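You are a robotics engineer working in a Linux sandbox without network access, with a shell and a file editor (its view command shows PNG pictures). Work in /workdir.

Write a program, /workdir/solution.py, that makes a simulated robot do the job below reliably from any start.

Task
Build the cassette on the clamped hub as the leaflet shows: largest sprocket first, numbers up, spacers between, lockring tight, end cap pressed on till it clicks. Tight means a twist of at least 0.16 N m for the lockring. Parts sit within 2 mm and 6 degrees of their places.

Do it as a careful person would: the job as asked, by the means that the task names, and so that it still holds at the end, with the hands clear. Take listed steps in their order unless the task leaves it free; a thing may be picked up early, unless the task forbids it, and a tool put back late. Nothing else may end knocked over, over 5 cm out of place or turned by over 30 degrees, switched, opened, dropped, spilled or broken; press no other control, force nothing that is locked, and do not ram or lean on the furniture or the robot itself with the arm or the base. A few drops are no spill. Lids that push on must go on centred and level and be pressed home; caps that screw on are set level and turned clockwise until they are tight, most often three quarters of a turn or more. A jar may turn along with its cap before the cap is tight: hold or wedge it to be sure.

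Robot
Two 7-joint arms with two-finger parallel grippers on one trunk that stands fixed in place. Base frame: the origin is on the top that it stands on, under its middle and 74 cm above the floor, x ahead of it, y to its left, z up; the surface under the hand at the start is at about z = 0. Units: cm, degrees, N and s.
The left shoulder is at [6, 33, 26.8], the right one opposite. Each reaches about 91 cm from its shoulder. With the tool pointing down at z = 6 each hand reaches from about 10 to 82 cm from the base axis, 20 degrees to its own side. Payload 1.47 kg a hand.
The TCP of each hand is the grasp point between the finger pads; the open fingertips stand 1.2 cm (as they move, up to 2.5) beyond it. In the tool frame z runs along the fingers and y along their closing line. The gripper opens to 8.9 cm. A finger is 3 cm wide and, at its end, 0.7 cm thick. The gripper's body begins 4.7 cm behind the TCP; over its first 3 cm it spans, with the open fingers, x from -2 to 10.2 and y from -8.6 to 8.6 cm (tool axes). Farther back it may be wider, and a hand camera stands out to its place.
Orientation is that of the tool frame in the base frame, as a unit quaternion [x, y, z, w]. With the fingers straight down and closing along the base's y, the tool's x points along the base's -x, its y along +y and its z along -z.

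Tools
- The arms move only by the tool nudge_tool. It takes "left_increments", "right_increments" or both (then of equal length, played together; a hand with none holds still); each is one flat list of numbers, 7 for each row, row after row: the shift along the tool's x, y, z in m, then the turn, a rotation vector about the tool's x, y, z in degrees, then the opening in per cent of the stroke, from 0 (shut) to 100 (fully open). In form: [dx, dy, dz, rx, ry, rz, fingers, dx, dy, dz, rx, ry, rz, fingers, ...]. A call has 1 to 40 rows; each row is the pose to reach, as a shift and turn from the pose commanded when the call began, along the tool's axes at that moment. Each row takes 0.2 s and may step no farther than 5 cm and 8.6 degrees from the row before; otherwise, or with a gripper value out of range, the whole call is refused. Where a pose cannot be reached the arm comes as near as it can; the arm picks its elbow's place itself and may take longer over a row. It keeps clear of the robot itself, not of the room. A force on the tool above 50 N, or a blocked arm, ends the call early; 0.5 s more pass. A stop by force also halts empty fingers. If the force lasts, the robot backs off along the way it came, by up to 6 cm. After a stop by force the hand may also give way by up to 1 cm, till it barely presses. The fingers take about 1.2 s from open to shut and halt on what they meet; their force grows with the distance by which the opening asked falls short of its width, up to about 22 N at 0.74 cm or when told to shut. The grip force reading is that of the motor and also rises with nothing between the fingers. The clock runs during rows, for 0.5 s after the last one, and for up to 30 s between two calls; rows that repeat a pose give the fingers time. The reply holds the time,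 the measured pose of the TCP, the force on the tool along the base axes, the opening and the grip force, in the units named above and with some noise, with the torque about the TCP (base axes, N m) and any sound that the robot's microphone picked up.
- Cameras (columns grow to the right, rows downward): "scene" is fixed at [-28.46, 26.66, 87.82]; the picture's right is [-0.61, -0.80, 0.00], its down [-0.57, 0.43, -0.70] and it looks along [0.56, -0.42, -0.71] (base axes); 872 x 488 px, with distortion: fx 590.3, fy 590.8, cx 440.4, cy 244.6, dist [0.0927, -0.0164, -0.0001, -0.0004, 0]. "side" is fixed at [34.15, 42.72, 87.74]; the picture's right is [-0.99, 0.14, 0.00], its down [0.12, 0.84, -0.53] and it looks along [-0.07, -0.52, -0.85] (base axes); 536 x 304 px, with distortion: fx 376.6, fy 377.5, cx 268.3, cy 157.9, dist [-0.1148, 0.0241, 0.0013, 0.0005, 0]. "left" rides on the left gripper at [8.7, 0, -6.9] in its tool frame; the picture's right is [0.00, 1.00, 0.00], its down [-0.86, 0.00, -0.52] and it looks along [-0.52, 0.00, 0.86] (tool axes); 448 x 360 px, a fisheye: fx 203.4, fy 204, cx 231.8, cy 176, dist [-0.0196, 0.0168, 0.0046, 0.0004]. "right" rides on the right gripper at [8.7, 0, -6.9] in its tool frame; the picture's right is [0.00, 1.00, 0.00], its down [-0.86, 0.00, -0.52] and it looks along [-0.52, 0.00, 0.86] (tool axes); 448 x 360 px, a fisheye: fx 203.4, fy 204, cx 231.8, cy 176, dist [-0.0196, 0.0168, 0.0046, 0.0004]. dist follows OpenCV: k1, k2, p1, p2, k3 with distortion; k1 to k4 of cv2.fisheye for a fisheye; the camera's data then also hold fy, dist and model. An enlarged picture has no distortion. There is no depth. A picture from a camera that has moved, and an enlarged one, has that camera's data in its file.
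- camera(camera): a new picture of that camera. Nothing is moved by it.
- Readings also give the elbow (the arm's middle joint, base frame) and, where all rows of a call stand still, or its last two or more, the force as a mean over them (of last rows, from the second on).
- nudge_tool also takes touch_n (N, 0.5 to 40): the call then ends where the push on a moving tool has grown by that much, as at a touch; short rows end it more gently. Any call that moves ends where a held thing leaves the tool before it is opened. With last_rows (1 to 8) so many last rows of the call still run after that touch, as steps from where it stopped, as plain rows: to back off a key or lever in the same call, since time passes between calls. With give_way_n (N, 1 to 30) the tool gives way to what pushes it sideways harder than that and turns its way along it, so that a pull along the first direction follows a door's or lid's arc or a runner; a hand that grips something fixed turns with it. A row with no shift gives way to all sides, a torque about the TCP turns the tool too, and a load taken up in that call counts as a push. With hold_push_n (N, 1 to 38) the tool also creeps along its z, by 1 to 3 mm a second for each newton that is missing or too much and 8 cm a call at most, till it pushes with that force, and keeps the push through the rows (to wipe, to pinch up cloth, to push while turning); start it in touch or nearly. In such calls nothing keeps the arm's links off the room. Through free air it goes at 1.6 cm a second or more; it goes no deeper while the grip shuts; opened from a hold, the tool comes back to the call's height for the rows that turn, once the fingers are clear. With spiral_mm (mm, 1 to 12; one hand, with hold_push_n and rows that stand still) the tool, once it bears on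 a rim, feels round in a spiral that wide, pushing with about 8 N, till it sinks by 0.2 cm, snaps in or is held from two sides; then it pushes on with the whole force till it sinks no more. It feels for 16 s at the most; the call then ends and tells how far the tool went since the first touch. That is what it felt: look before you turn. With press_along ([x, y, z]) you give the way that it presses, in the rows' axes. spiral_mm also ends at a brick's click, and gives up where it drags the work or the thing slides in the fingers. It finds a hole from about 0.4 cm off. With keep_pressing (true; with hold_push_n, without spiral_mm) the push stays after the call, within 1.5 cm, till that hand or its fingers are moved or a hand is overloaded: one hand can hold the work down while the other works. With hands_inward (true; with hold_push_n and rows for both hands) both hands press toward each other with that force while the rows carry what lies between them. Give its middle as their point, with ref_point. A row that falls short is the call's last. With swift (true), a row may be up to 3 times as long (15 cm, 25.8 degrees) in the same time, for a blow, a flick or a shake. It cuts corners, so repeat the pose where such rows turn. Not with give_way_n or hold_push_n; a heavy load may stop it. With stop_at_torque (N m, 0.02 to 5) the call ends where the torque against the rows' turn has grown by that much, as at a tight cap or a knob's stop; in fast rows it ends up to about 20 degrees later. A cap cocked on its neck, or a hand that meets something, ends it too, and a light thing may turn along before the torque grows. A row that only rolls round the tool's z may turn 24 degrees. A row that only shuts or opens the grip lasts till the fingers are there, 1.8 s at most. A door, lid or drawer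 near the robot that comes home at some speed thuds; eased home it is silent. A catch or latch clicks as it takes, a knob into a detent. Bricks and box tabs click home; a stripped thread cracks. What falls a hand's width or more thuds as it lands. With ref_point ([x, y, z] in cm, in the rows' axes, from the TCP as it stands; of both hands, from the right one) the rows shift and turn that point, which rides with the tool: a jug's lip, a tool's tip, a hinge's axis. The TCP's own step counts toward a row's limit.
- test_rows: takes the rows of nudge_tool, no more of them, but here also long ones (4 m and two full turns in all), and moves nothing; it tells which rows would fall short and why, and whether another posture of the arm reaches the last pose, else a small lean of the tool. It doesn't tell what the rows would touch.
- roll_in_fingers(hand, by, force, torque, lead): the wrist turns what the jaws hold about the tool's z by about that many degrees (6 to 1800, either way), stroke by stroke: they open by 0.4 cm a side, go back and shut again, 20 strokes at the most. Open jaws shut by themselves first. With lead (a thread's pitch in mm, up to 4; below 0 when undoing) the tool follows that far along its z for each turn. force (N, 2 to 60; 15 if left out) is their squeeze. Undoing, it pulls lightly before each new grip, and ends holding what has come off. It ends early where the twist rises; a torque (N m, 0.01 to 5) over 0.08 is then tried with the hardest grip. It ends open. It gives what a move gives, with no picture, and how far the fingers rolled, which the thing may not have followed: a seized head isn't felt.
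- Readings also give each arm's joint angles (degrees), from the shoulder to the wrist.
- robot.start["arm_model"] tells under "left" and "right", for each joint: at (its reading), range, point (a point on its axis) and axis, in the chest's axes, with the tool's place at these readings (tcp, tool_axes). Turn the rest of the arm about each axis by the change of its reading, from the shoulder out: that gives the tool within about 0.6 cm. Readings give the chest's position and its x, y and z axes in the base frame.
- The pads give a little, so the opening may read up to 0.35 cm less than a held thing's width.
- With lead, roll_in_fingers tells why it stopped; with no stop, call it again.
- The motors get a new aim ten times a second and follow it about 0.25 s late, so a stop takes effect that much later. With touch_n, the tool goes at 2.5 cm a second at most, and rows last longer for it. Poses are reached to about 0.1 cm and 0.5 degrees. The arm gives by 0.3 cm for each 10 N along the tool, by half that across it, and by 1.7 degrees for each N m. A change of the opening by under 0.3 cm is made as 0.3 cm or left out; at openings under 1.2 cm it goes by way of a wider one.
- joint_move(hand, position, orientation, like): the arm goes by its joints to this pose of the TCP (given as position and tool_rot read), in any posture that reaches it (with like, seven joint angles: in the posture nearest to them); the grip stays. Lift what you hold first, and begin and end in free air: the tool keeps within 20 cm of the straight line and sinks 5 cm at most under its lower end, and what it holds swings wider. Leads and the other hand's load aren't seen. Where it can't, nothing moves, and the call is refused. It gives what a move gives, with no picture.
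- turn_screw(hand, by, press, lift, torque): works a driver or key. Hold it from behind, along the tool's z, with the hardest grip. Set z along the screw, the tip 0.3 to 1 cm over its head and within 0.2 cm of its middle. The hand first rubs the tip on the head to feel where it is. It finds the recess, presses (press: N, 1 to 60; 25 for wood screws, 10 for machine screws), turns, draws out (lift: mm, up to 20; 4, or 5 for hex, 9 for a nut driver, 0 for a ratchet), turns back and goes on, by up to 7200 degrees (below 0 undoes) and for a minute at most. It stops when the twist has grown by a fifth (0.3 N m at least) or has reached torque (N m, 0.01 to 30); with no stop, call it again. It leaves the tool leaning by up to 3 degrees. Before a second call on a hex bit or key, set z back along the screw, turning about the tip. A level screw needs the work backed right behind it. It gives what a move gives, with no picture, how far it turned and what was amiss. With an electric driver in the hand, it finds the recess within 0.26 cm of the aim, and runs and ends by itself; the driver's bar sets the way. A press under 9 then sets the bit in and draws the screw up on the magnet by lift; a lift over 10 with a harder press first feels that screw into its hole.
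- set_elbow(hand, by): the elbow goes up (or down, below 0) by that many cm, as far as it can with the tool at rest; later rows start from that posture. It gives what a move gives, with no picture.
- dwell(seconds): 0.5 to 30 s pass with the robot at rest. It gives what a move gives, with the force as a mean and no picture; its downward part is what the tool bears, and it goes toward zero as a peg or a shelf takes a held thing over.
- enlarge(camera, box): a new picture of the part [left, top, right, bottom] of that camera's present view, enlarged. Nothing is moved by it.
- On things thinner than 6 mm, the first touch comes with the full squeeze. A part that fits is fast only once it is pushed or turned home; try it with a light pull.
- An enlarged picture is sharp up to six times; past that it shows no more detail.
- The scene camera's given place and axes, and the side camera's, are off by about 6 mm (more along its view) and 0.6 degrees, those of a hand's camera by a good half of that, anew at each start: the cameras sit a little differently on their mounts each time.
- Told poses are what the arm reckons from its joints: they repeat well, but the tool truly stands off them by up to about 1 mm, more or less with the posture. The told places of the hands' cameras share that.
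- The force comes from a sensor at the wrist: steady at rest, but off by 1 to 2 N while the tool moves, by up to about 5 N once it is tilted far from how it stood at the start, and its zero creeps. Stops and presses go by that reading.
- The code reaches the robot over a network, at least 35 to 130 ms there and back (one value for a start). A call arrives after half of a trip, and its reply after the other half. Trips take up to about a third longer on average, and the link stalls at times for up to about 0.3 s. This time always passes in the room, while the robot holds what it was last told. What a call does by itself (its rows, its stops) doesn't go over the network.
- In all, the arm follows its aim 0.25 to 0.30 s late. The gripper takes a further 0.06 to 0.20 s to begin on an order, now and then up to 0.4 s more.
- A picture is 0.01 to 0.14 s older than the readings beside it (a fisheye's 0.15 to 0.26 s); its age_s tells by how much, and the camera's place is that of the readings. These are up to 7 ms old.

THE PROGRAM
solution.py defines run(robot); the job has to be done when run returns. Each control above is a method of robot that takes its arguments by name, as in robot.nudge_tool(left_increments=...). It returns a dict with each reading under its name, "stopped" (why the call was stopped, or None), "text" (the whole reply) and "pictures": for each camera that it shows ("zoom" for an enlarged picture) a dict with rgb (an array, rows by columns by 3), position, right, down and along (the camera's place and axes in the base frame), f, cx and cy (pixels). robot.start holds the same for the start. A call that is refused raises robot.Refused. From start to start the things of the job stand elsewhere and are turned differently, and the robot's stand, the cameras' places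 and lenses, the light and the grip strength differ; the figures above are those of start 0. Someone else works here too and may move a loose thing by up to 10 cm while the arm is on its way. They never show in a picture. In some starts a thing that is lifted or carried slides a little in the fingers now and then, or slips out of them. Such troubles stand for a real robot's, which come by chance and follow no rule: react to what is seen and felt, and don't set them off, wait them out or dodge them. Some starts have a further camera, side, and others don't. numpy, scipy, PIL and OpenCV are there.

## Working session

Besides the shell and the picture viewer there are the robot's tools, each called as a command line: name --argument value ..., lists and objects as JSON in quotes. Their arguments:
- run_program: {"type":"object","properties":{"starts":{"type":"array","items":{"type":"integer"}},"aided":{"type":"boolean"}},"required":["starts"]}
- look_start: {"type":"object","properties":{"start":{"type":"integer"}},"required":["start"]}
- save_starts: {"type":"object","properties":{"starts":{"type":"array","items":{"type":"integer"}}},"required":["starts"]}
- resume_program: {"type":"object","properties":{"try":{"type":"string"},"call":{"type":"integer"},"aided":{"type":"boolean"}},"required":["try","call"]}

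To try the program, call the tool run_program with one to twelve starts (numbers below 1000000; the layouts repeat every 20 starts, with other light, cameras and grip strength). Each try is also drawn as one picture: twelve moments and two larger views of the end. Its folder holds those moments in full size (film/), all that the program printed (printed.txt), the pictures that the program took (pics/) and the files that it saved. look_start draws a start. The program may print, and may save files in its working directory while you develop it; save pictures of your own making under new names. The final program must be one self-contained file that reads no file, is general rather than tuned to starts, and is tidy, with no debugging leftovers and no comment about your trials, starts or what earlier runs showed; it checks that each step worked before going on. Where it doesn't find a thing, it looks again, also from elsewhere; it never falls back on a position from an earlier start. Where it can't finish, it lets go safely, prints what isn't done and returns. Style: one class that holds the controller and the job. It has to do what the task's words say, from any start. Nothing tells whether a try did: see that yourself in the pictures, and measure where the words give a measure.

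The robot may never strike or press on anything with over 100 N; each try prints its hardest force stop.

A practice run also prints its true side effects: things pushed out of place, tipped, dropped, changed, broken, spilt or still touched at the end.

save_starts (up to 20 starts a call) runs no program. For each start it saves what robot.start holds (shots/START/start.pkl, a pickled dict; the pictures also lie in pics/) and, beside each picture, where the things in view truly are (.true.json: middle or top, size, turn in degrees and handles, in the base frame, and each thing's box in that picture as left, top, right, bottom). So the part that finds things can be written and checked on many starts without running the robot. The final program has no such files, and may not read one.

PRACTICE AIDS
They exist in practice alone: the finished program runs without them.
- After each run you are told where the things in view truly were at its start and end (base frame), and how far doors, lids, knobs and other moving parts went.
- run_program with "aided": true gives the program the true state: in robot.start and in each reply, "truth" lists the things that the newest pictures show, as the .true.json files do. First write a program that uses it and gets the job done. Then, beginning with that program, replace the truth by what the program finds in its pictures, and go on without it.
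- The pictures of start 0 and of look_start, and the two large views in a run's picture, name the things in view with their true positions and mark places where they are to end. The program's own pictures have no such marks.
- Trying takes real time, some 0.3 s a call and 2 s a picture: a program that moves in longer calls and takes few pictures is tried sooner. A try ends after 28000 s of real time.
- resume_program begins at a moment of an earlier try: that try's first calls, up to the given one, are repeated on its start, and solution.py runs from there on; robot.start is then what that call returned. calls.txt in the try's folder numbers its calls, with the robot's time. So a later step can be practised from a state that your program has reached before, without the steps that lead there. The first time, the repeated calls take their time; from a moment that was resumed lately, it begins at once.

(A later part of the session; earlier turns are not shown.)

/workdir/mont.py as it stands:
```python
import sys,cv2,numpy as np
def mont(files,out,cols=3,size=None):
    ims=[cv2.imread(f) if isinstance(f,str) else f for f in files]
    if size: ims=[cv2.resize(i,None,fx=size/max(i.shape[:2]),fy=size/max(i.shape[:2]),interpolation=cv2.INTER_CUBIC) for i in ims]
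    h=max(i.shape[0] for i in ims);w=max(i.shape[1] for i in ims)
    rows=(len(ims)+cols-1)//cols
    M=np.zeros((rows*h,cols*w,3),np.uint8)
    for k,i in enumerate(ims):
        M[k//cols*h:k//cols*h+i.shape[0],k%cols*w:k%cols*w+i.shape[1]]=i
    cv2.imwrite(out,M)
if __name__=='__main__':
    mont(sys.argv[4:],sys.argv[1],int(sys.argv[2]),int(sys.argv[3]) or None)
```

```bash
cd /workdir; sed -n 960,1400p /tmp/final.py
```

```text
        """Places on the bench near the hub where a picture may show this part, the likeliest first."""
        radius, _, _, mix, height, _ = ROUND[name]
        step = 0.15
        points, tone = self.plan_view(picture, level(self.hub, height * 0.7), 30, step)
        tone = np.nan_to_num(tone @ mix, nan=float(np.nanmedian(tone @ mix)))
        apart = np.linalg.norm(grid(radius + 1.5, step), axis=-1)
        part = (apart < radius - 0.1) & (apart >= ROUND[name][1])
        around = (apart > radius + 0.5) & (apart < radius + 1.5)
        score = cv2.filter2D(tone, -1, around / around.sum() - part / part.sum())
        near = np.linalg.norm((points - self.hub)[..., :2], axis=-1)
        score[(near > 29) | (near < 4) | (points[..., 0] > self.hub[0] + 16)] = 0
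        return [level(p, height) for p in self.peaks(points, score, 0.3, 3)]

    # ------------------------------------------------------------------ survey

    def find_hub(self):
        """Looks over the bench with both hands and checks the likeliest places of the hub from close by."""
        for x, y in ((27, 12), (33, 5)):
            for hand, eye in zip(HANDS, np.array([(x, y, 47.0), (x, -y, 47.0)])):
                self.park(OTHER[hand])
                self.look(hand, eye, level(eye, 0))
                self.wide.append(self.wide_snap(hand, level(eye, 0), 60))
            for guess in self.hub_guesses(self.wide)[:3]:
                self.look("right", level(guess, 34), guess)
                seen = self.bare_hub(self.snap("right", level(guess, 12), 4.5), guess)
                if seen is not None:
                    self.hub = level(seen, 0)
                    self.boxes = self.room(self.hub, clutter=TALLEST)
                    return
        raise RuntimeError("the hub is not to be seen")

    def calibrate(self, hand):
        """Finds a camera's mount error and the hub's axis, from how hub and spacers look at two bearings."""
        self.park(OTHER[hand])
        close, bearings = [], range(0, 360, 20)
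        for _ in range(5):
            bearing = self.look(hand, level(self.hub, 34), self.hub, bearings)
            bearings = range(bearing + 120, bearing + 241, 20)
            self.wide.append(self.wide_snap(hand, self.hub, 30))
            picture = self.snap(hand, level(self.hub, 12), 4.5)
            seen = self.bare_hub(picture, self.hub)
            if seen is not None:
                close.append((picture, self.project(picture, self.hub_model(seen, seen[2])[::12, 0])))
                self.phase = self.spline_phase(picture, seen, seen[2])
            if len(close) == 2:
                break
        else:
            raise RuntimeError("the hub does not show from above")
        rings, sightings = [], []
        for picture in self.wide:
            for ring in self.pegged_spacers(picture) if picture["hand"] == hand else []:
                n = next((n for n, known in enumerate(rings) if np.linalg.norm(ring - known) < 2), len(rings))
                rings += [ring] * (n == len(rings))
                sightings.append((picture, n, self.project(picture, ring)))

        def misses(v):
            mount, axis, places = v[:6], v[6:8], v[8:].reshape(-1, 2)
            far = [(self.project(p, level(places[n], PEG_TOP), mount) - at) * 350 / p["f"] for p, n, at in sightings]
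            near = [(self.project(p, self.hub_model(axis)[::12, 0], mount) - at) * 730 / p["f"] for p, at in close]
            return np.r_[np.ravel(far), np.ravel(near), mount[:3] / 0.5, mount[3:] / 0.4]

        guess = np.r_[np.zeros(6), self.hub[:2], np.reshape(rings, (-1, 3))[:, :2].ravel()]
        found = least_squares(misses, guess, loss="soft_l1").x
        self.mount[hand], self.axis[hand] = found[:6], level(found[6:8], 0)
        self.spacers = [level(xy, PEG_TOP) for xy in found[8:].reshape(-1, 2)]

    def rack_contents(self, middle, yaw, wanted):
        """Looks at a rack from two sides; gives its slots and how much speaks for each wanted plate in each slot."""
        pictures = [self.overview(level(middle + heading(yaw) * ahead, 38), middle + 2 * UP, 15) for ahead in (9, -13)]
        spots = grid(0.4, 0.1).reshape(-1, 1, 1, 3)

        def evidence(k, foot, axes):
            p = foot - axes[:, 0] * PLATES[k][1]
            return sum(self.support(picture, self.showing(picture, k, p, axes)[::2] @ axes.T + p + spots, EITHER).max()
                       ** 0.5 for picture in pictures)

        readings = [self.slots(picture, middle, yaw) for picture in pictures]
        readings += [[(foot - 0.7 * axes[:, 2], axes) for foot, axes in slots] for slots in readings]
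        scores = [np.array([[evidence(k, *slot) for k in wanted] for slot in slots]) for slots in readings]
        return max(((slots, score, score.max(1).sum()) for slots, score in zip(readings, scores)), key=share_of)

    def find_racked(self, wide):
        """Tells which plate stands where, in racks that are where wide pictures show them or where they last were."""
        wanted = [k for k in range(len(PLATES)) if k not in self.stacked]
        slots, scores = [], []
        guesses = [(p, yaw) for p, yaw in self.rack_guesses(wide) if np.linalg.norm(p - self.hub) > 15]
        for side in (1, -1):
            places = [(p, yaw) for p, yaw in guesses if (p - self.hub)[1] * side > 0][:1]
            if side in self.racks and not any(np.linalg.norm(p - self.racks[side][0]) < 2 for p, _ in places):
                places.append(self.racks[side])
            if places:
                stands, score, _ = max((self.rack_contents(*place, wanted) for place in places), key=share_of)
                self.racks[side] = level(stands[2][0], RACK_TOP), bearing_of(-stands[2][1][:, 2])
                slots += stands
                scores += list(score)
        rows, columns = linear_sum_assignment(np.reshape(scores, (-1, len(wanted))), maximize=True)
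        self.racked = {wanted[c]: (slots[r][0] - slots[r][1][:, 0] * PLATES[wanted[c]][1], slots[r][1])
                       for r, c in zip(rows, columns)}

    def survey(self):
        self.wide = []
        for hand in HANDS:
            self.grip(hand, STROKE)
        self.find_hub()
        for hand in HANDS[::-1]:
            self.calibrate(hand)
        self.hub = (self.axis["left"] + self.axis["right"]) / 2
        self.find_racked(self.wide)
        self.boxes = self.room(self.hub)

    def viewpoints(self):
        """Pictures of the bench round the hub from one place after another, beginning with another one each time."""
        places = np.array([(-10, 0, 40), (-4, 12, 40), (-4, -12, 40), (-14, 8, 32), (-14, -8, 32), (4, 0, 42)])
        for place in np.roll(places, -self.searches, 0):
            self.searches += 1
            try:
                picture = self.overview(self.hub + place, self.hub + place * [1, 1, 0] / 2, 28)
            except RuntimeError:
                continue
            yield picture

    # ------------------------------------------------------------------ finding dropped parts

    def search(self, height):
        """Pictures in threes for depth: first of the place where a part went missing, then of the whole bench."""
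        missed = self.hub if self.missed is None else self.missed
        bench = [self.hub + (x, y, 0) for x in (5, -10) for y in (-20, 0, 20)]
        bench.sort(key=lambda place: np.linalg.norm(place - missed))
        for place, aside in [(missed, (7, 0)), (missed, (-12, 0))] + [(place, (0, 0)) for place in bench]:
            eye, target = level(place[:2] + aside, height), level(place, 3)
            poses = [self.camera_pose(eye, target, b) for b in range(0, 360, 20)]
            steps = np.array([ORIGIN, *CAMERA_AXES.T[:2]]) * height / 8
            tracks = [[(p + axes @ step, axes) for step in steps] for p, axes in poses]
            try:
                hand, n = self.send(tracks, STROKE)
            except RuntimeError:
                continue
            pictures = []
            for pose in tracks[n]:
                self.glide(hand, [pose], rest=2)
                pictures.append(self.wide_snap(hand, target, height / 2))
            yield pictures

    def relief(self, pictures):
        """The height of what each edge pixel of the first picture shows, from how it shifts in the others."""
        details = [np.tanh((p["tone"] - cv2.GaussianBlur(p["tone"], (0, 0), 2.5)) / 0.1) for p in pictures]
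        pixels, heights = np.indices(details[0].shape[1::-1]).T, np.arange(-1, 17, 0.25)
        misses = []
        for z in heights:
            points = self.on_level(pictures[0], pixels, z)
            miss = sum(np.abs(sample(detail, self.project(picture, points)) - details[0]).sum(2)
                       for picture, detail in zip(pictures[1:], details[1:]))
            misses.append(cv2.GaussianBlur(miss, (0, 0), 1.5))
        sure = np.median(misses, 0) - np.min(misses, 0) > 1.0
        return np.where(sure, heights[np.argmin(misses, 0)], np.nan).astype(np.float32)

    def hoops(self, pictures, outer, inner):
        """Middles and axes of the likeliest flat parts with edges at two radii, from circles through edge points."""
        relief = self.relief(pictures)
        rows, columns = np.nonzero(np.isfinite(relief))
        self.cloud = self.on_level(pictures[0], np.c_[columns, rows], relief[rows, columns])
        points = self.rng.permutation(self.cloud)[:3000]
        i, j = np.nonzero(np.abs(cdist(points, points) / outer - 1.55) < 0.5)
        a, b = points[j] - points[i], points[np.roll(j, 1)] - points[i]
        normals = np.cross(a, b) + 1e-9
        spokes = np.cross((a ** 2).sum(1, keepdims=True) * b - (b ** 2).sum(1, keepdims=True) * a, normals)
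        spokes /= 2 * (normals ** 2).sum(1, keepdims=True)
        fits = np.flatnonzero(np.abs(np.linalg.norm(spokes, axis=1) - outer) < 0.2)
        fits = self.rng.permutation(fits)[:40000]
        middles, spokes = (points[i] + spokes)[fits], unit(spokes[fits])
        normals = unit(normals[fits] * np.sign(normals[fits, 2:]))
        axes = np.stack([spokes, np.cross(normals, spokes), normals], 2)
        score = 0
        for radius, weight in ((outer, 1), (inner, 0.5), (outer + 1.2, -0.7)):
            edge = middles[:, None] + circle(ORIGIN, radius, 32)[:, 0] @ axes.transpose(0, 2, 1)
            off = np.abs(sample(relief, self.project(pictures[0], edge)) - edge[..., 2])
            score += weight * np.nan_to_num(np.maximum(1 - off / 0.8, 0)).mean(1)
        for _ in range(22):
            best = score.argmax()
            yield middles[best], axes[best]
            score[np.linalg.norm(middles - middles[best], axis=1) < 1] = -1

    def snags(self, tracks, opening, middle, axes, radius):
        """For each way to grasp a part, how much else was last seen where the open hand would be."""
        local = (self.cloud - middle) @ axes
        others = self.cloud[(np.abs(local[:, 2]) > 0.8) | (np.hypot(*local[:, :2].T) > radius + 0.3)]
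        x, y, z = np.moveaxis([(others - p) @ tool for p, tool in (track[2] for track in tracks)], 2, 0)
        fingers = (np.abs(x) < 1.7) & (np.abs(np.abs(y) - opening / 2 - 0.35) < 0.65)
        knuckles = (np.abs(x) < 2.5) & (np.abs(y) < 5.5 + 0.36 * opening) & (z < -3.5)
        camera = (np.abs(x - 4) < 7.5) & (np.abs(y) < 2.5) & (z < -5.5)
        return np.minimum(((fingers | knuckles | camera) & (z < finger_reach(opening) - 0.3)).sum(1), 400)

    def send_tight(self, tracks, opening, extra):
        """Sends a hand to a loose part; if need be, the berth round leaflets and other kits is cut bit by bit."""
        for ease in (0, 3, 6, 9):
            self.boxes = self.room(self.hub, ease=ease)
            try:
                return self.send(tracks, opening, extra)
            except RuntimeError:
                continue
            finally:
                self.boxes = self.room(self.hub)
        raise RuntimeError("neither arm can get to the part")

    def number_shows(self, picture, k, middle, axes):
        """Whether a sprocket's near face bears its number: fine dark strokes near the rim, at the end of a spoke."""
        radius = max(PLATES[k][1] - 0.92, 1.93)
        angles = np.arange(20, 360, SPLINE_PITCH)[:, None] + np.degrees(np.linspace(-0.7, 0.7, 36) / radius)
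        band = np.multiply.outer(radius + np.linspace(-0.1, 0.1, 5), heading(angles))
        tones = sample(picture["tone"], self.project(picture, middle + (band + UP * PLATE_THICK / 2) @ axes.T)) @ GREY
        ink = cv2.morphologyEx(np.nan_to_num(tones).reshape(-1, 36), cv2.MORPH_BLACKHAT, np.ones((1, 11), np.uint8))
        faintest_digit = ink[:, 8:29].reshape(5, 9, 3, 7).mean((0, 3)).min(1)
        return faintest_digit.max() - np.median(faintest_digit) > 0.045

    def stray_plate(self, k):
        """The middle and axes of a plate that may lie or stand anywhere; both None if it is not found."""
        for pictures in self.search(40):
            found = [(ORIGIN, LEVEL, 0)]
            guesses = list(self.hoops(pictures, PLATES[k][1] - 0.3 * (k > 0), 1.8))
            for middle, axes in guesses + axle_poses(k, self.hub, LEVEL, 60, [17]):
                shape = plate_edges(k, self.eye(pictures[0], middle, axes))
                middle, axes, _ = self.locate(pictures[0], shape, middle, axes, EITHER, 0.5, 180, range(6), (3, 2))
                edges = shape @ axes.T + middle
                if edges[..., 2].min() > -0.8:
                    found.append((middle, axes, np.mean([self.agreement(picture, edges) for picture in pictures])))
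            middle, axes, share = max(found, key=share_of)
            if share > 0.33:
                return middle, axes
        return None, None

    def stray_spacer(self):
        """The middle of the top and the axes of a spacer that is off its peg or askew on it; None if none is found."""
        for pictures in self.search(28):
            found = [(ORIGIN, LEVEL, 0)]
            for middle, axes in self.hoops(pictures, SPACER_RADIUS, SPACER_BORE):
                top, axes, _ = self.find_round(pictures[0], "spacer", middle, 0.3, axes, True)
                shapes = [round_edges("spacer", self.eye(p, top, axes)) @ axes.T + top for p in pictures]
                pegged = axes[2, 2] > 0.98 and abs(top[2] - PEG_TOP) < 0.5
                if not pegged and -0.3 < top[2] < 9 and abs(top[1] - self.hub[1]) < 29:
                    found.append((top, axes, np.mean([self.support(*pair, GREY) for pair in zip(pictures, shapes)])))
            top, axes, share = max(found, key=share_of)
            if share > 0.71:
                return top, axes
        return None

    # ------------------------------------------------------------------ plates

    @staticmethod
    def bite(k):
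        """How far from a plate's middle the TCP holds it: deep, but clear of the hub if the plate is fed that way."""
        return finger_reach(0) + (0.6 if k >= FIRST_SMALL else max(2.3, PLATES[k][1] - 4.5))

    def pick_track(self, k, lean, flip):
        middle, plate = self.racked[k]
        face = plate[:, 2]
        rise = unit(UP - face * face[2])
        along = turn(face, lean) @ -rise
        grasp, clear = middle - along * self.bite(k), middle - along * (PLATES[k][1] + finger_reach(0) + 1.5)
        way = [clear - along * 3 - face * 6, clear, grasp, grasp + rise * 2.5, grasp + rise * 2.5 - along * 5.5]
        return [(p, tool_frame(along, flip * face)) for p in way]

    def feed_track(self, hand, k, bearing, flip):
        """The poses that hold a pinched plate over the hub from this side, numbers up, lower it and leave it."""
        along = turn(np.cross(heading(bearing), UP), 5 if k else 8) @ -heading(bearing)
        axes = tool_frame(along, flip * unit(UP - along * along[2]))
        heights = (22, 21) if k >= FIRST_SMALL else (20, FEED_DEPTH)
        high, low = (level(self.axis[hand], z) - along * self.bite(k) for z in heights)
        return [(high, axes), (low, axes), (low - along * 6, axes)]

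    def mismatch(self, k, plate):
        """The turn that brings the notches of a plate with these axes over the splines."""
        return wrap(self.phase - bearing_of(plate[:, 0]), SPLINE_PITCH) if k else 0.0

    def feeds(self, hand, k, flip, held):
        """The tracks that feed a plate with these axes in the tool frame, and what its notches make each one cost."""
        tracks = [self.feed_track(hand, k, bearing if hand == "left" else -bearing, flip) for bearing in FEED_BEARINGS]
        turns = np.array([self.mismatch(k, track[0][1] @ held) for track in tracks])
        return tracks, 60 * np.maximum(np.abs(turns) - 5, 0) * (k < FIRST_SMALL)

    def choose_pinch(self, k):
        """Sends a hand to the pinch that suits both the rack and the hub; gives the hand, the lean and the flip."""
        holds = [(lean, flip) for lean in range(-50, 51, 10) for flip in (1, -1)]
        tracks, extra = [self.pick_track(k, *hold) for hold in holds], {}
        for hand in HANDS:
            costs = {flip: self.costs(hand, self.feeds(hand, k, flip, LEVEL)[0], 1) for flip in (1, -1)}
            extra[hand] = np.array([
                2 * abs(lean) + (costs[flip] + self.feeds(hand, k, flip, track[0][1].T @ self.racked[k][1])[1]).min()
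                for (lean, flip), track in zip(holds, tracks)])
        hand, n = self.send(tracks, 1.9, extra)
        return hand, *holds[n]

    def sight_plate(self, hand, k):
        """Takes a last look at a racked plate, and forgets its place if it is not there.

        A plate that is gripped while it leans wedges in its slot, so the pose that is kept is the upright one.
        """
        self.missed, axes = self.racked.pop(k)
        picture = self.snap(hand, self.missed, PLATES[k][1] + 2)
        middle, axes, share = self.standing_plate(picture, k, self.missed, axes, 1.5)
        if share < (0.55 if k else 0.4):
            raise RuntimeError("the plate is not in its slot")
        righting = turn(np.cross(UP, axes[:, 2]), np.degrees(axes[2, 2]))
        height = middle[2] - (SLOT_FLOOR + RACK_TOP) / 2
        self.racked[k] = middle + (UP - UP @ righting) * height, righting @ axes

    def reslot(self, k):
        """Takes a small sprocket that is too near an arm's column by its rim and stands it two slots farther off."""
        across = rim_width(k)

        def track(lean, flip):
            middle, plate = self.racked[k]
            face = unit(plate[:, 2] * [1, 1, 0])
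            along, low = (turn(np.cross(face, UP), lean) @ v for v in (-UP, -face))
            grasp = middle + along * (0.3 - finger_reach(across)) - low * 0.5
            way = [-along * 8, -along * 5, ORIGIN, UP * 2.5, UP * 2.5 - face * 2 * SLOT_PITCH]
            return [(grasp + p, tool_frame(along, flip * np.cross(UP, face))) for p in way]

        holds = [(lean, flip) for lean in (45, 50, 55) for flip in (1, -1)]
        hand, n = self.send([track(*hold) for hold in holds], across + 1.2)
        self.sight_plate(hand, k)
        way, (middle, plate) = track(*holds[n]), self.racked.pop(k)
        self.pick(hand, way, across - 0.5, across + 0.4)
        top, axes = way[-1]
        for aside in sorted(np.linspace(-0.28, 0.28, 9), key=abs):
            goal = top + plate[:, 2] * aside - UP * 2.5
            self.glide(hand, [(goal + UP * 2.2, axes), (goal, axes)], step=0.5, touch_n=4)
            if self.pose(hand)[0][2] < goal[2] + 0.9:
                break
        else:
            raise RuntimeError("the sprocket does not go into the other slot")
        self.let_go(hand, across + 1.2)
        self.shift(hand, -7 * axes[:, 2])
        self.racked[k] = middle + goal - way[2][0], plate

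    def carry(self, hand, k, offset, held):
        """Notes the room that a held plate takes up."""
        rim = heading(np.arange(0, 360, 30)) @ held.T * (PLATES[k][1] - 1) + offset
        self.load[hand] = np.c_[rim, np.full(len(rim), 1.3)]

    def take_plate(self, k):
        """Pinches a racked plate; gives the hand and the plate's pose in its tool frame."""
        try:
            hand, lean, flip = self.choose_pinch(k)
        except RuntimeError:
            if k < FIRST_SMALL or self.racked[k][0][0] > self.hub[0] - 3:
                raise
            self.reslot(k)
            hand, lean, flip = self.choose_pinch(k)
        self.sight_plate(hand, k)
        track = self.pick_track(k, lean, flip)
        offset, held = UP * self.bite(k), track[2][1].T @ self.racked.pop(k)[1]
        self.pick(hand, track, 0.04, 0.5)
        self.carry(hand, k, offset, held)
        return hand, offset, held

    @staticmethod
    def edge_track(k, middle, plate, angle, side, lean, short=0.0):
        """The way to take a lying plate between its bore and its rim, with the lower corners of leaning fingers.

        They go as deep as the bore allows, less the length short.
        """
        out, face, radius = plate @ heading(angle), plate[:, 2], PLATES[k][1]
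        depth, bore = max(0.2, 0.8 * np.sin(np.radians(2 * lean)) - short), 1.65 if k else 2.0
        square = tool_frame(-face, side * out)
        axes = turn(side * out, lean) @ square
        corner = middle + out * (radius + bore) / 2 - square[:, 0] * (depth - 0.1) / np.tan(np.radians(2 * lean))
        grasp = corner - face * depth + axes @ (1.5, 0, -finger_reach(radius - bore))
        way = (2 * face - 7 * axes[:, 2], 2.8 * face, ORIGIN, 2.5 * UP, 7 * UP + 2 * face)
        return [(grasp + p, axes) for p in way]

    def offers(self, hand, k, side, lean):
        """The poses in which a hand that has a plate by its edge holds it level over the hub for the other hand."""
        angles = np.arange(80, 131, 10) * (1 if hand == "left" else -1)
        return [self.edge_track(k, level(self.hub, 23), LEVEL, angle, side, lean)[2:3] for angle in angles]

    def choose_edge(self, k, middle, plate):
        """Sends a hand to the best way of taking a lying plate by its edge; gives the hand and that hold."""
        places, radius = PLATES[k][0] or 24, PLATES[k][1]
        angles = 90 + np.arange(0.5, places, 1 + (places > 20)) * 360 / places
        grips = [(side, lean) for side in (1, -1) for lean in ((15,) if plate[2, 2] > 0.995 else (25, 40))]
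        holds = [(angle, *grip) for angle in angles for grip in grips]
        tracks = [self.edge_track(k, middle, plate, *hold) for hold in holds]
        fingers = np.array([p + np.array([(0, y, z) for y in (-1, 1) for z in (-1, 1)]) * (0, radius / 2, 1) @ axes.T
                            for p, axes in (track[2] for track in tracks)])
        cramped = 60 * np.maximum(1 - drum_gap(fingers, 1.5, self.drums()), 0)
        cramped += self.snags(tracks, radius - 0.8, middle, plate, radius)
        steep = np.array([100 * (1 + track[2][1][2, 2]) for track in tracks])
        offering = {hand: [self.costs(hand, self.offers(hand, k, *grip), radius).min() for grip in grips]
                    for hand in HANDS}
        extra = {hand: cramped + steep + np.tile(offering[hand], len(angles)) for hand in HANDS}
        hand, n = self.send_tight(tracks, radius - 0.8, extra)
        self.glide(hand, tracks[n][1:2])
        return hand, holds[n]

    def take_lying(self, k, middle, plate):
        """Takes a plate that lies or leans somewhere by its edge and holds it level over the hub.

        Gives the hand and the plate's pose in its tool frame, with the plate's z on the side of its number.
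        """
        teeth, radius = PLATES[k]
        picture = self.overview(middle + 26 * unit(plate[:, 2] + UP * max(1, self.attempt)), middle, radius + 1.5)
        shape = plate_edges(k, self.eye(picture, middle, plate))
        middle, plate, _ = self.locate(picture, shape, middle, plate, EITHER, 0.4, 180, range(6), (4, 2))
        face_up = not teeth or self.number_shows(picture, k, middle, plate)
        hand, hold = self.choose_edge(k, middle, plate)
        picture = self.snap(hand, middle, radius + 1)
        middle, plate, share = self.find_plate(picture, k, middle, plate, 0.4, 2)
        if share < 0.3:
            raise RuntimeError("the plate is not where it was seen")
        face_up = face_up or self.number_shows(picture, k, middle, plate)
        deepest = self.edge_track(k, middle, plate, *hold)[2]
        self.glide(hand, [deepest], touch_n=4)
        track = self.edge_track(k, middle, plate, *hold, max(0, (self.pose(hand)[0] - deepest[0]) @ plate[:, 2] - 0.1))
        self.pick(hand, track, radius - 2.5, radius - 1.2, 0.45)
        offset, held = (middle - track[2][0]) @ track[2][1], track[2][1].T @ plate
        self.carry(hand, k, offset, held)
        self.go(hand, self.offers(hand, k, *hold[1:]))
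        offset, held, picture = self.plate_in_hand(hand, hand, k, offset, held, rough=True)
        p, axes = self.pose(hand)
        face_up = face_up or self.number_shows(picture, k, p + axes @ offset, axes @ held)
        return hand, offset, held if face_up else held @ turn(heading(40 * (teeth % 2)), 180)

    def pass_to_pinch(self, k, giver, offset, held):
        """The other hand pinches a plate that is held by its edge; gives that hand and the plate's pose in it."""
        hand, (p, axes), opening = OTHER[giver], self.pose(giver), self.width(giver) + 0.8
        middle, plate = p + axes @ offset, axes @ held
        toward = unit(axes @ np.r_[0, -offset[1], 0])
        toward = unit(toward - plate[:, 2] * (toward @ plate[:, 2]))
        tools = [tool_frame(turn(plate[:, 2], swing) @ toward, flip * plate[:, 2])
                 for swing in range(-45, 46, 15) for flip in (1, -1)]
        tracks = [[(middle - tool[:, 2] * (PLATES[k][1] + away), tool) for away in (7, 4.5)] for tool in tools]
        self.grip(hand, 1.9)
        tool = tools[self.go(hand, tracks)]
        self.close_on(hand, (middle - tool[:, 2] * self.bite(k), tool), 0.04, 0.5)
        self.let_go(giver, opening)
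        self.shift(giver, -7 * axes[:, 2])
        self.carry(hand, k, UP * self.bite(k), tool.T @ plate)
        self.park(giver)
        return hand, UP * self.bite(k), tool.T @ plate

    def fetch_plate(self, k, middle, plate):
```

```bash
cd /workdir; sed -n 1400,1844p /tmp/final.py
```

```text
    def fetch_plate(self, k, middle, plate):
        """Pinches a plate, in its slot or where it was seen astray; gives the hand and the plate's pose in it."""
        if k not in self.racked:
            if plate is not None and plate[2, 2] > 0.13:
                return self.pass_to_pinch(k, *self.take_lying(k, middle, plate))
            self.find_racked(list(islice(self.viewpoints(), 3)))
            if plate is not None:
                self.racked[k] = middle, plate @ turn(heading(40 * (PLATES[k][0] % 2)), 180 * (plate[0, 2] > 0))
        if k not in self.racked:
            raise RuntimeError("the plate is not to be seen")
        return self.take_plate(k)

    def plate_in_hand(self, viewer, hand, k, offset, held, rough):
        """Where a plate sits in a hand, as the viewer's camera sees it: its pose in the tool frame and the picture."""
        (p, axes), pinched_by = self.pose(hand), hand if hand != viewer else None
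        for half, swing in ((0.2, 2), (1.2, 12), (3.2, 30))[rough:]:
            picture = self.snap(viewer, p + axes @ offset, PLATES[k][1] + max(1, half))
            middle, plate, _ = self.find_plate(picture, k, p + axes @ offset, axes @ held, half, swing, pinched_by)
            middle, plate, share = self.find_plate(picture, k, middle, plate, 0.05, 0, pinched_by)
            if share > 0.4:
                return (middle - p) @ axes, axes.T @ plate, picture
        raise RuntimeError("the plate does not show in the fingers")

    def release_plate(self, hand, k):
        self.let_go(hand, 0.8)
        self.shift(hand, self.aim[hand][1][:, 2] * (self.bite(k) - PLATES[k][1] - 3.6), step=1)

    def feed_plate(self, k, hand, offset, held):
        """Lines a pinched plate up under the other hand's camera, starts it on the splines and lets it slide."""
        viewer = OTHER[hand]
        self.shift(hand, -2.7 * UP, rest=0)
        self.grip(viewer, STROKE)
        self.look(viewer, level(self.axis[viewer], 36), self.axis[viewer])
        for n, twist in enumerate((0, *TWISTS)):
            offset, held, picture = self.plate_in_hand(viewer, hand, k, offset, held, rough=n == 0)
            axle, axes = self.find_axle(picture), self.pose(hand)[1]
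            axes = turn(UP, self.mismatch(k, axes @ held) + twist) @ axes
            if n == 0:
                self.glide(hand, [(level(axle, 17.3) - axes @ offset, axes)], rest=0)
            self.glide(hand, [(level(axle, 15.2 if n else 15.7) - axes @ offset, axes)], touch_n=4)
            if n and self.thread(hand, offset, level(axle, FEED_DEPTH), axes, BODY_TOP - 0.25):
                break
            if n:
                self.glide(hand, [(level(axle, 15.7) - axes @ offset, axes)])
        else:
            raise RuntimeError("the plate does not go onto the splines")
        self.shift(hand, UP * (FEED_DEPTH - (self.aim[hand][0] + axes @ offset)[2]), rest=0)
        self.stacked[k] = bearing_of((axes @ held)[:, 0])
        self.release_plate(hand, k)
        self.shift(hand, 5 * UP, rest=0)

    def hand_over(self, k, giver, offset, held):
        """The other hand takes a pinched sprocket by its rim; gives the sprocket's pose in its tool frame.

        The fingertips go as far past it as still lets it reach the splines.
        """
        hand, across, depth = OTHER[giver], rim_width(k), np.clip(BODY_TOP - seat(k), 0.35, 1.0)
        self.shift(giver, -UP, rest=0)

        def track():
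            p, axes = self.pose(giver)
            plate, away = axes @ held, bearing_of(held[2])
            tool = tool_frame(-plate[:, 2], plate @ heading(away + 90 - wrap(away, 360 / PLATES[k][0])))
            return [(p + axes @ offset + plate[:, 2] * (finger_reach(across) + z), tool) for z in (5, 1.5, -depth)]

        self.grip(hand, min(STROKE, across + 1.6))
        load, self.load[giver] = self.load[giver], NO_LOAD
        try:
            self.go(hand, [track()])
            offset, held, _ = self.plate_in_hand(hand, giver, k, offset, held, rough=True)
            self.glide(hand, track()[1:2], touch_n=5)
            offset, held, _ = self.plate_in_hand(hand, giver, k, offset, held, rough=False)
            self.close_on(hand, track()[2], across - 0.45, across + 0.45)
        finally:
            self.load[giver] = load
        (p, axes), (q, others) = self.pose(hand), self.pose(giver)
        self.release_plate(giver, k)
        self.park(giver)
        return (q + others @ offset - p) @ axes, axes.T @ others @ held

    def lower_plate(self, k, hand, offset, held):
        """Sets a sprocket that is held by its rim on the splines."""
        for n, twist in enumerate((0, *TWISTS)):
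            with suppress(RuntimeError):
                offset, held, _ = self.plate_in_hand(hand, hand, k, offset, held, rough=False)
            axis, plate = self.find_stack(hand), self.pose(hand)[1] @ held
            yaw = bearing_of(plate[:, 0]) + self.mismatch(k, plate)
            axes = turn(UP, yaw + twist) @ held.T
            self.glide(hand, [(level(axis, 15.2 if n else 17.0) - axes @ offset, axes)], touch_n=5)
            rest = seat(k) + max(0, finger_reach(rim_width(k)) - offset[2] - 0.35)
            limit = axis[2] + np.clip(BODY_TOP - 0.2, rest + 0.13, rest + 0.5)
            if n and self.thread(hand, offset, axis + UP * (rest - 0.3), axes, limit) or n == len(TWISTS):
                break
            if n:
                self.glide(hand, [(level(axis, 17.0) - axes @ offset, axes)])
        self.stacked[k] = yaw
        self.let_go(hand, min(STROKE, rim_width(k) + 0.9))
        self.glide(hand, [(level(self.aim[hand][0], 22), axes)])

    def hub_tracks(self, hand, heights, bearings=range(0, 360, 20)):
        return [[(level(self.axis[hand], z), upright(b)) for z in heights] for b in bearings]

    def press(self, hand, top, opening, force=6, rub=None, bearings=range(0, 360, 20)):
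        """Presses down with a fingertip on each side of the axle; gives how far above top the tips were stopped.

        rub is a shift and a twist through which the fingertips drag what they press on, with a wiggle at the end.
        """
        self.park(OTHER[hand])
        self.grip(hand, opening)
        reach = finger_reach(opening)
        tracks = self.hub_tracks(hand, (22, max(16, top + 1) + reach, top + reach - 0.06 * force), bearings)
        track = tracks[self.go(hand, tracks)]
        self.glide(hand, track[1:2], rest=0)
        self.glide(hand, track[2:], step=0.4, touch_n=force)
        if rub is not None:
            p, axes = self.aim[hand]
            way = [(p + rub[0] + a / 5000 * heading(a), turn(UP, rub[1] + 3 * heading(a / 2)[1]) @ axes)
                   for a in range(0, 721, 40)]
            self.glide(hand, way, step=0.1, spin=2, hold_push_n=4)
            self.shift(hand, 0.5 * UP)
            self.glide(hand, [(level(self.aim[hand][0], track[2][0][2]), self.aim[hand][1])], step=0.3, touch_n=force)
        height = self.pose(hand)[0][2] - reach - top
        self.glide(hand, [(level(self.aim[hand][0], 20), self.aim[hand][1])])
        return height

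    def plate_on_hub(self, hand, k):
        """How a plate lies on the hub: its middle from the axle's foot and its axes; None if it does not show."""
        self.grip(hand, STROKE)
        self.look(hand, level(self.axis[hand], 36), self.axis[hand])
        picture = self.snap(hand, level(self.hub, seat(k)), PLATES[k][1] + 1.6)
        axle = self.find_axle(picture)
        poses = axle_poses(k, axle, turn(UP, self.stacked[k]), 30, (10, 25))
        middle, plate, share = max((self.find_plate(picture, k, *pose, 0.5, 20) for pose in poses), key=share_of)
        if share < 0.35:
            return None
        self.stacked[k] = bearing_of(plate[:, 0])
        return middle - axle, plate

    def seat_plate(self, hand, k):
        """Presses a plate home; where it stays high, drags it to where the camera says that it belongs."""
        top, rub = seat(k) + PLATE_THICK / 2, None
        for n in range(6):
            bearings = range(70 * n, 70 * n + (60 if n else 360), 20)
            height = self.press(hand, top, 3.9 if k else 5.5, 6 + n, rub, bearings)
            if height < 0.14:
                return
            seen = self.plate_on_hub(hand, k)
            rub = (-level(seen[0], 0), self.mismatch(k, seen[1])) if seen else (ORIGIN, 12 * (-1) ** n)
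            if height < 0.24 and np.linalg.norm(rub[0]) < (0.12 if k else 0.3) and abs(rub[1]) < 3:
                return
        raise RuntimeError("the plate does not go home")

    def fit_plate(self, k):
        middle, plate = (None, None) if k in self.racked or k in self.stacked else self.stray_plate(k)
        if plate is not None and np.linalg.norm((middle - self.hub)[:2]) < 1.7:
            self.stacked[k] = bearing_of(plate[:, 0])
        hand = self.nearer_hand()
        if k not in self.stacked:
            giver, offset, held = self.fetch_plate(k, middle, plate)
            self.go(giver, *self.feeds(giver, k, np.sign(held[1, 2]), held))
            hand = OTHER[giver]
            if k < FIRST_SMALL:
                self.feed_plate(k, giver, offset, held)
            else:
                self.lower_plate(k, hand, *self.hand_over(k, giver, offset, held))
        self.seat_plate(hand, k)

    def nearer_hand(self):
        return min(HANDS, key=lambda hand: np.linalg.norm(self.pose(hand)[0] - self.hub))

    # ------------------------------------------------------------------ round parts

    def rim_track(self, name, top, part, lean, bearing):
        """The way to take a round part by its rim; leaning fingers hold it near their lower edge.

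        The last spacers are held less deep, so that they reach the splines before the fingertips reach the stack.
        """
        face, radius = part[:, 2], ROUND[name][0]
        depth = min(ROUND[name][5] - 0.25 * ("spacer" in name and len(self.stacked) > 7), top[2] + 0.2)
        aside = 1.35 if lean and "spacer" in name else min(1, abs(lean) / 25)
        closing = unit(np.cross(heading(bearing), face))
        axes = turn(closing, lean) @ tool_frame(-face, closing)
        along, high = axes[:, 2], axes[:, 0] * np.sign(lean)
        tips = top + face * ((1.5 - aside) * high @ face - depth) + high * aside
        in_bench = max(0, 1.5 * abs(axes[2, 0]) - tips[2] - 0.2)
        grasp = tips + along * (in_bench / along[2] - finger_reach(2 * radius))
        return [(grasp + p, axes) for p in (-along * 8, -along * 4, ORIGIN, UP * 1.5, UP * 1.5 - along * 4)]

    def take_round(self, name, tops, part=LEVEL):
        """Takes the handiest of some round parts and strikes it from the list; gives the hand and its pose in it."""
        radius, askew = ROUND[name][0], bool(part[2, 2] < 0.99)
        part = part if askew else LEVEL
        bearings = bearing_of(part[:, 2]) + np.array([-15, 0, 15, 165, 180, 195]) if askew else range(0, 360, 20)
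        for leans in ([0], [0, 15, -15, 25, -25, 35, -35, 45, -45])[askew or self.attempt > 1:]:
            holds = [(n, lean, b) for n in range(len(tops)) for lean in leans for b in bearings]
            tracks = [self.rim_track(name, tops[n], part, lean, b) for n, lean, b in holds]
            if min(self.costs(hand, tracks, 2 * radius + 1).min() for hand in HANDS) < 150:
                break
        beside = [any(0 < np.linalg.norm(top - tops[n]) < 7 and abs(unit(top - tops[n]) @ track[0][1][:, 1]) > 0.7
                      for top in tops) for (n, _, _), track in zip(holds, tracks)]
        sights = np.array([np.linspace(p + axes @ CAMERA_PLACE, grasp, 6) for _, (p, axes), (grasp, _), *_ in tracks])
        past_mast = (np.linalg.norm(sights[:, :, None] - MAST_BALLS[:, :3], axis=3) - MAST_BALLS[:, 3]).min((1, 2))
        extra = 4 * np.abs([lean for _, lean, _ in holds]) + 40 * np.array(beside) + 40 * np.maximum(4 - past_mast, 0)
        grazing = np.maximum(unit(sights[:, -1] - sights[:, 0])[:, 2] + 0.5, 0) * ("spacer" in name)
        extra += 600 * (grazing + np.array([1 + track[0][1][2, 2] for track in tracks]) * askew)
        opening = 2 * radius + (1 if "spacer" in name else 1.6)
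        if name != "pegged spacer":
            extra += self.snags(tracks, opening, tops[0], part, radius)
        hand, best = self.send_tight(tracks, opening, extra)
        n, lean, bearing = holds[best]
        guess = tops.pop(n)
        self.glide(hand, tracks[best][1:2])
        picture = self.snap(hand, guess, radius + 2)
        for rise in (0, 1, 2, -1.3, -2.6):
            top, _, share = self.find_round(picture, name, guess + rise * UP, 1.3 + 0.3 * abs(rise), part)
            top, seen, share = self.find_round(picture, name, top, 0.1, part, True) if askew else (top, part, share)
            settled = min(abs(top[2] - guess[2] - rise), abs(top[2] - guess[2])) < 0.6
            if share > 0.55 and settled and top[2] > ROUND[name][2] - 0.4:
                break
        else:
            raise RuntimeError(f"the {name} is not where it was seen")
        track = self.rim_track(name, top, seen, lean, bearing)
        self.pick(hand, track, 2 * radius - 0.22, 2 * radius + 0.2, 0.6)
        grasp, axes = track[2]
        self.load[hand] = np.array([[*(top - grasp - UP * ROUND[name][2] / 2) @ axes, radius + 0.4]])
        return hand, (top - grasp) @ axes, axes.T @ seen

    def round_in_hand(self, hand, name, offset, held):
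        """Where a round part sits in the fingers: the middle of its top and its axes, in the tool frame."""
        p, axes = self.pose(hand)
        top, part = p + axes @ offset, axes @ held
        picture = self.snap(hand, top - part[:, 2] * ROUND[name][2] / 2, ROUND[name][0] + 1.3)
        starts = [(0.1, part)] + [(1.0, turn(axes[:, 1], tilt) @ part) for tilt in (0, 15, -15, 30, -30)]
        top, part, share = max((self.find_round(picture, name, top, *start, True) for start in starts), key=share_of)
        if share < 0.45:
            raise RuntimeError(f"the {name} does not show in the fingers")
        return (top - p) @ axes, axes.T @ part

    def set_round(self, hand, name, offset, held, start, rest, force):
        """Lines a held round part up with the hub, its top at the height start, and lowers it toward the height rest.

        It is let go once it is within 0.3 cm of that, or as near as the fingertips allow.
        """
        above = AXLE_TOP + ROUND[name][4] * (name != "spacer") + 1.9
        turns = [turn(UP, b) @ held.T for b in range(0, 360, 20)]
        tracks = [[(level(self.axis[hand], z) - a @ offset, a) for z in (above + 2.5, above, rest)] for a in turns]
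        self.glide(hand, tracks[self.go(hand, tracks)][1:2])
        for n in range(4):
            offset, held = self.round_in_hand(hand, name, offset, held)
            axis, axes = self.find_stack(hand), self.pose(hand)[1]
            tilt = np.degrees(np.cross(axes @ held[:, 2], UP))
            axes = turn(tilt, np.linalg.norm(tilt) > 3) @ axes
            goal = rest
            if name == "spacer":
                tips = axes[2] @ (UP * finger_reach(self.width(hand)) - offset) - 1.5 * abs(axes[2, 0])
                goal, axis = rest - SPACER_THICK - tips, axis - axes @ SPACER_BIAS
            self.glide(hand, [(level(axis, z) - axes @ offset, axes) for z in (above - 0.8, start)], rest=0, step=1.5)
            if self.thread(hand, offset, level(axis, goal - 0.3), axes, goal + 0.3, force) or n == 3:
                break
            self.glide(hand, [(level(axis, above) - axes @ offset, axes)], step=1.5)
        self.let_go(hand, 2 * ROUND[name][0] + 0.9)

    def place_round(self, hand, name, *how):
        """Sets a held round part on the hub. One that leaves the fingers over the hub counts as being there."""
        try:
            self.set_round(hand, name, *how)
        finally:
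            if self.opening[hand] and np.linalg.norm((self.pose(hand)[0] - self.hub)[:2]) < 4:
                self.placed.add(name)
        if not self.shift(hand, UP * (20.5 - self.aim[hand][0][2])):
            self.back_off(hand)

    def centre_spacer(self, hand, top, bearings):
        """Closes the jaws loosely round a spacer that hangs on the splines, so that it is centred and drops.

        Tells whether they still feel it there afterwards.
        """
        self.park(OTHER[hand])
        self.grip(hand, 7)
        low = max(top - 0.1, BODY_TOP - 1.5) + finger_reach(2 * SPACER_RADIUS)
        tracks = self.hub_tracks(hand, (22, 20.5, low), bearings)
        _, (high, axes), _ = tracks[self.go(hand, tracks)]
        self.glide(hand, [(high, axes)])
        p = self.find_stack(hand) + UP * low
        self.glide(hand, [(p, axes)], touch_n=4)
        self.grip(hand, 2 * SPACER_RADIUS + 0.2)
        self.glide(hand, [(p + axes[:, 1] * aside, axes) for aside in (0.14, -0.14, 0)], step=0.06, touch_n=6)
        self.grip(hand, 3.7)
        hangs = self.width(hand) > 3.9
        self.grip(hand, 5.5)
        self.glide(hand, [(high, axes)])
        return hangs

    def take_spacer(self):
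        """Takes a spacer from its peg, or one that has been dropped."""
        known, self.spacers = self.spacers, []
        known = known or next(filter(None, map(self.pegged_spacers, islice(self.viewpoints(), 3))), [])
        stray = (not known or self.attempt in (1, 2)) and self.stray_spacer()
        if not known and not stray:
            raise RuntimeError("no spacer is to be seen")
        taken = self.take_round("spacer", [stray[0]], stray[1]) if stray else self.take_round("pegged spacer", known)
        self.spacers = known
        return taken

    def fit_spacer(self, k):
        hand, top = self.nearer_hand(), seat(k) + PLATE_THICK / 2 + SPACER_THICK
        if "spacer" not in self.placed:
            hand, offset, held = self.take_spacer()
            self.place_round(hand, "spacer", offset, held, 15.3, top, 5)
            if self.spacer_shows(hand, self.find_stack(hand) + UP * top):
                return self.placed.remove("spacer")
        for n in range(3):
            if n == 2:
                self.press(hand, top, 3.9)
            hangs = self.centre_spacer(hand, top, range(80 * n, 80 * n + 60, 20))
            if self.spacer_shows(hand, self.find_stack(hand) + UP * top):
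                return self.placed.remove("spacer")
        if not hangs and self.stray_spacer():
            self.placed.remove("spacer")
        raise RuntimeError("the spacer does not go home")

    def take_loose(self, name):
        """Finds a round part on the bench and takes it."""
        for picture in self.viewpoints():
            found = [self.find_round(picture, name, guess, 1.0) for guess in self.loose_guesses(picture, name)[:5]]
            for top, _, share in sorted(found, key=share_of, reverse=True):
                if share > 0.7:
                    sight = top - self.camera(picture)[0]
                    rise = ROUND[name][4] - top[2]
                    if abs(rise) < 6:
                        top = top + sight * rise / sight[2]
                        self.cloud = self.clutter(picture, top)
                        return self.take_round(name, [top])
        raise RuntimeError(f"the {name} is not to be seen")

    def twist_held(self, hand):
        """The twist in N m that the gripped lockring bears when the fingers try to turn it on."""
        self.grip(hand, 0)
        slack, twists = self.reading[hand + "_moment"][2], []
        for _ in range(4):
            p, axes = self.aim[hand]
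            self.glide(hand, [(p, turn(UP, -2) @ axes)], spin=1, rest=2)
            twists.append(self.reading[hand + "_moment"][2] - slack)
        self.grip(hand, 5.2)
        return np.median(twists)

    def lockring_there(self, hand):
        """Whether jaws that stand open round the lockring's place meet it when they close."""
        self.grip(hand, 2.8)
        there = self.width(hand) > 3.3
        self.grip(hand, 5.2)
        return there

    def fit_lockring(self):
        hand, just_set = self.nearer_hand(), "lockring" not in self.placed
        if just_set:
            hand, offset, held = self.take_loose("lockring")
            self.place_round(hand, "lockring", offset, held, 17.0, LOCKRING_SET, 6)
        self.park(OTHER[hand])
        self.park(hand)
        self.grip(hand, 5.2)
        tracks = self.hub_tracks(hand, (22, 20, 17))
        track = tracks[self.go(hand, tracks)]
        self.glide(hand, track[1:2])
        axis, axes = self.find_stack(hand), track[0][1]
        for n in range(5):
            tips = level(axis, max(LOCKRING_SET - 0.2 * n, LOCKRING_TIGHT + 0.1) - 0.7)
            self.glide(hand, [(tips + UP * finger_reach(3.8), axes)], opening=5.2, touch_n=5)
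            if n == 0 and not just_set and not self.lockring_there(hand):
                self.placed.remove("lockring")
                raise RuntimeError("the lockring is not on the hub")
            reply = self.robot.roll_in_fingers(hand=hand, by=720, lead=1.0, torque=0.22)
            self.take_in(hand, reply)
            axes = upright(bearing_of(self.aim[hand][1][:, 0]))
            if reply["fingers rolled"] < 715 or n == 4:
                self.glide(hand, [(tips + UP * finger_reach(3.8), axes)], opening=5.2, touch_n=5)
                if self.twist_held(hand) > 0.185:
                    break
        else:
            raise RuntimeError("the lockring does not come tight")
        self.shift(hand, 4 * UP)
        if self.press(hand, LOCKRING_TIGHT, 2.5) > 0.2:
            raise RuntimeError("the lockring is tight but not down on the sprockets")

    def fit_cap(self):
        hand = self.nearer_hand()
        if "end cap" not in self.placed:
            hand, offset, held = self.take_loose("end cap")
            self.heard = ""
            self.place_round(hand, "end cap", offset, held, 18.6, CAP_HOME + 0.6, 14)
        for force in (24, 30, 36):
            height = self.press(hand, CAP_HOME, 0.3, force)
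            if height < 0.25 and ("snap" in self.heard or "click" in self.heard):
                return
            if height < -0.3:
                self.placed.remove("end cap")
                raise RuntimeError("the end cap is not on the axle")
        raise RuntimeError("the end cap does not click home")

    # ------------------------------------------------------------------ the job

    def clear_hands(self):
        """Draws both hands clear of the work and puts down whatever they hold."""
        for hand in sorted(HANDS, key=lambda hand: not self.opening[hand]):
            with suppress(RuntimeError, self.robot.Refused):
                if not self.opening[hand] and self.clearance(hand, self.joints(hand))[0] < 2:
                    self.shift(hand, 5 * UP, step=1.5)
                if not self.opening[hand] and hand in self.source:
                    self.put_back(hand)
            with suppress(RuntimeError, self.robot.Refused):
                if not self.opening[hand]:
                    self.lay_down(hand)
            with suppress(RuntimeError, self.robot.Refused):
                self.back_off(hand)
                self.park(hand)

    def persist(self, name, step):
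        """Tries a step until it has worked; tells whether it did."""
        for self.attempt in range(10):
            try:
                step()
                return True
            except (RuntimeError, self.robot.Refused) as trouble:
                print(f"{name}: {trouble}")
                self.clear_hands()
        return False

    def steps(self):
        steps = [("survey", self.survey)]
        for k, (teeth, _) in enumerate(PLATES):
            steps.append((f"{teeth}-tooth sprocket" if teeth else "spoke guard", partial(self.fit_plate, k)))
            if 0 < k < len(PLATES) - 1:
                steps.append((f"spacer {k}", partial(self.fit_spacer, k)))
        return steps + [("lockring", self.fit_lockring), ("end cap", self.fit_cap)]

    def build(self):
        steps = self.steps()
        while steps and self.persist(*steps[0]):
            steps.pop(0)
        self.clear_hands()
        print("Not done: " + ", ".join(name for name, _ in steps) if steps else "The cassette is built.")


def run(robot):
    CassetteBuilder(robot).build()
```

```bash
cd /workdir; ls runs/053_start300/ runs/053_start300/film; python3 mont.py v/b.png 4 400 $(for s in $(seq 300 311); do ls runs/053_start$s/pics/*.png | tail -1; done)
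```

```text
runs/053_start300/:
calls.txt
film
film.png
left0.pkl
left1.pkl
left10.pkl
left11.pkl
left12.pkl
left13.pkl
left14.pkl
left15.pkl
left16.pkl
left17.pkl
left18.pkl
left19.pkl
left2.pkl
left20.pkl
left3.pkl
left4.pkl
left5.pkl
left6.pkl
left7.pkl
left8.pkl
left9.pkl
log.txt
pics
printed.txt
solution.py

runs/053_start300/film:
00_0s.png
01_36s.png
02_86s.png
03_123s.png
04_197s.png
05_274s.png
06_422s.png
07_580s.png
08_715s.png
09_836s.png
10_1069s.png
11_1253s.png
```

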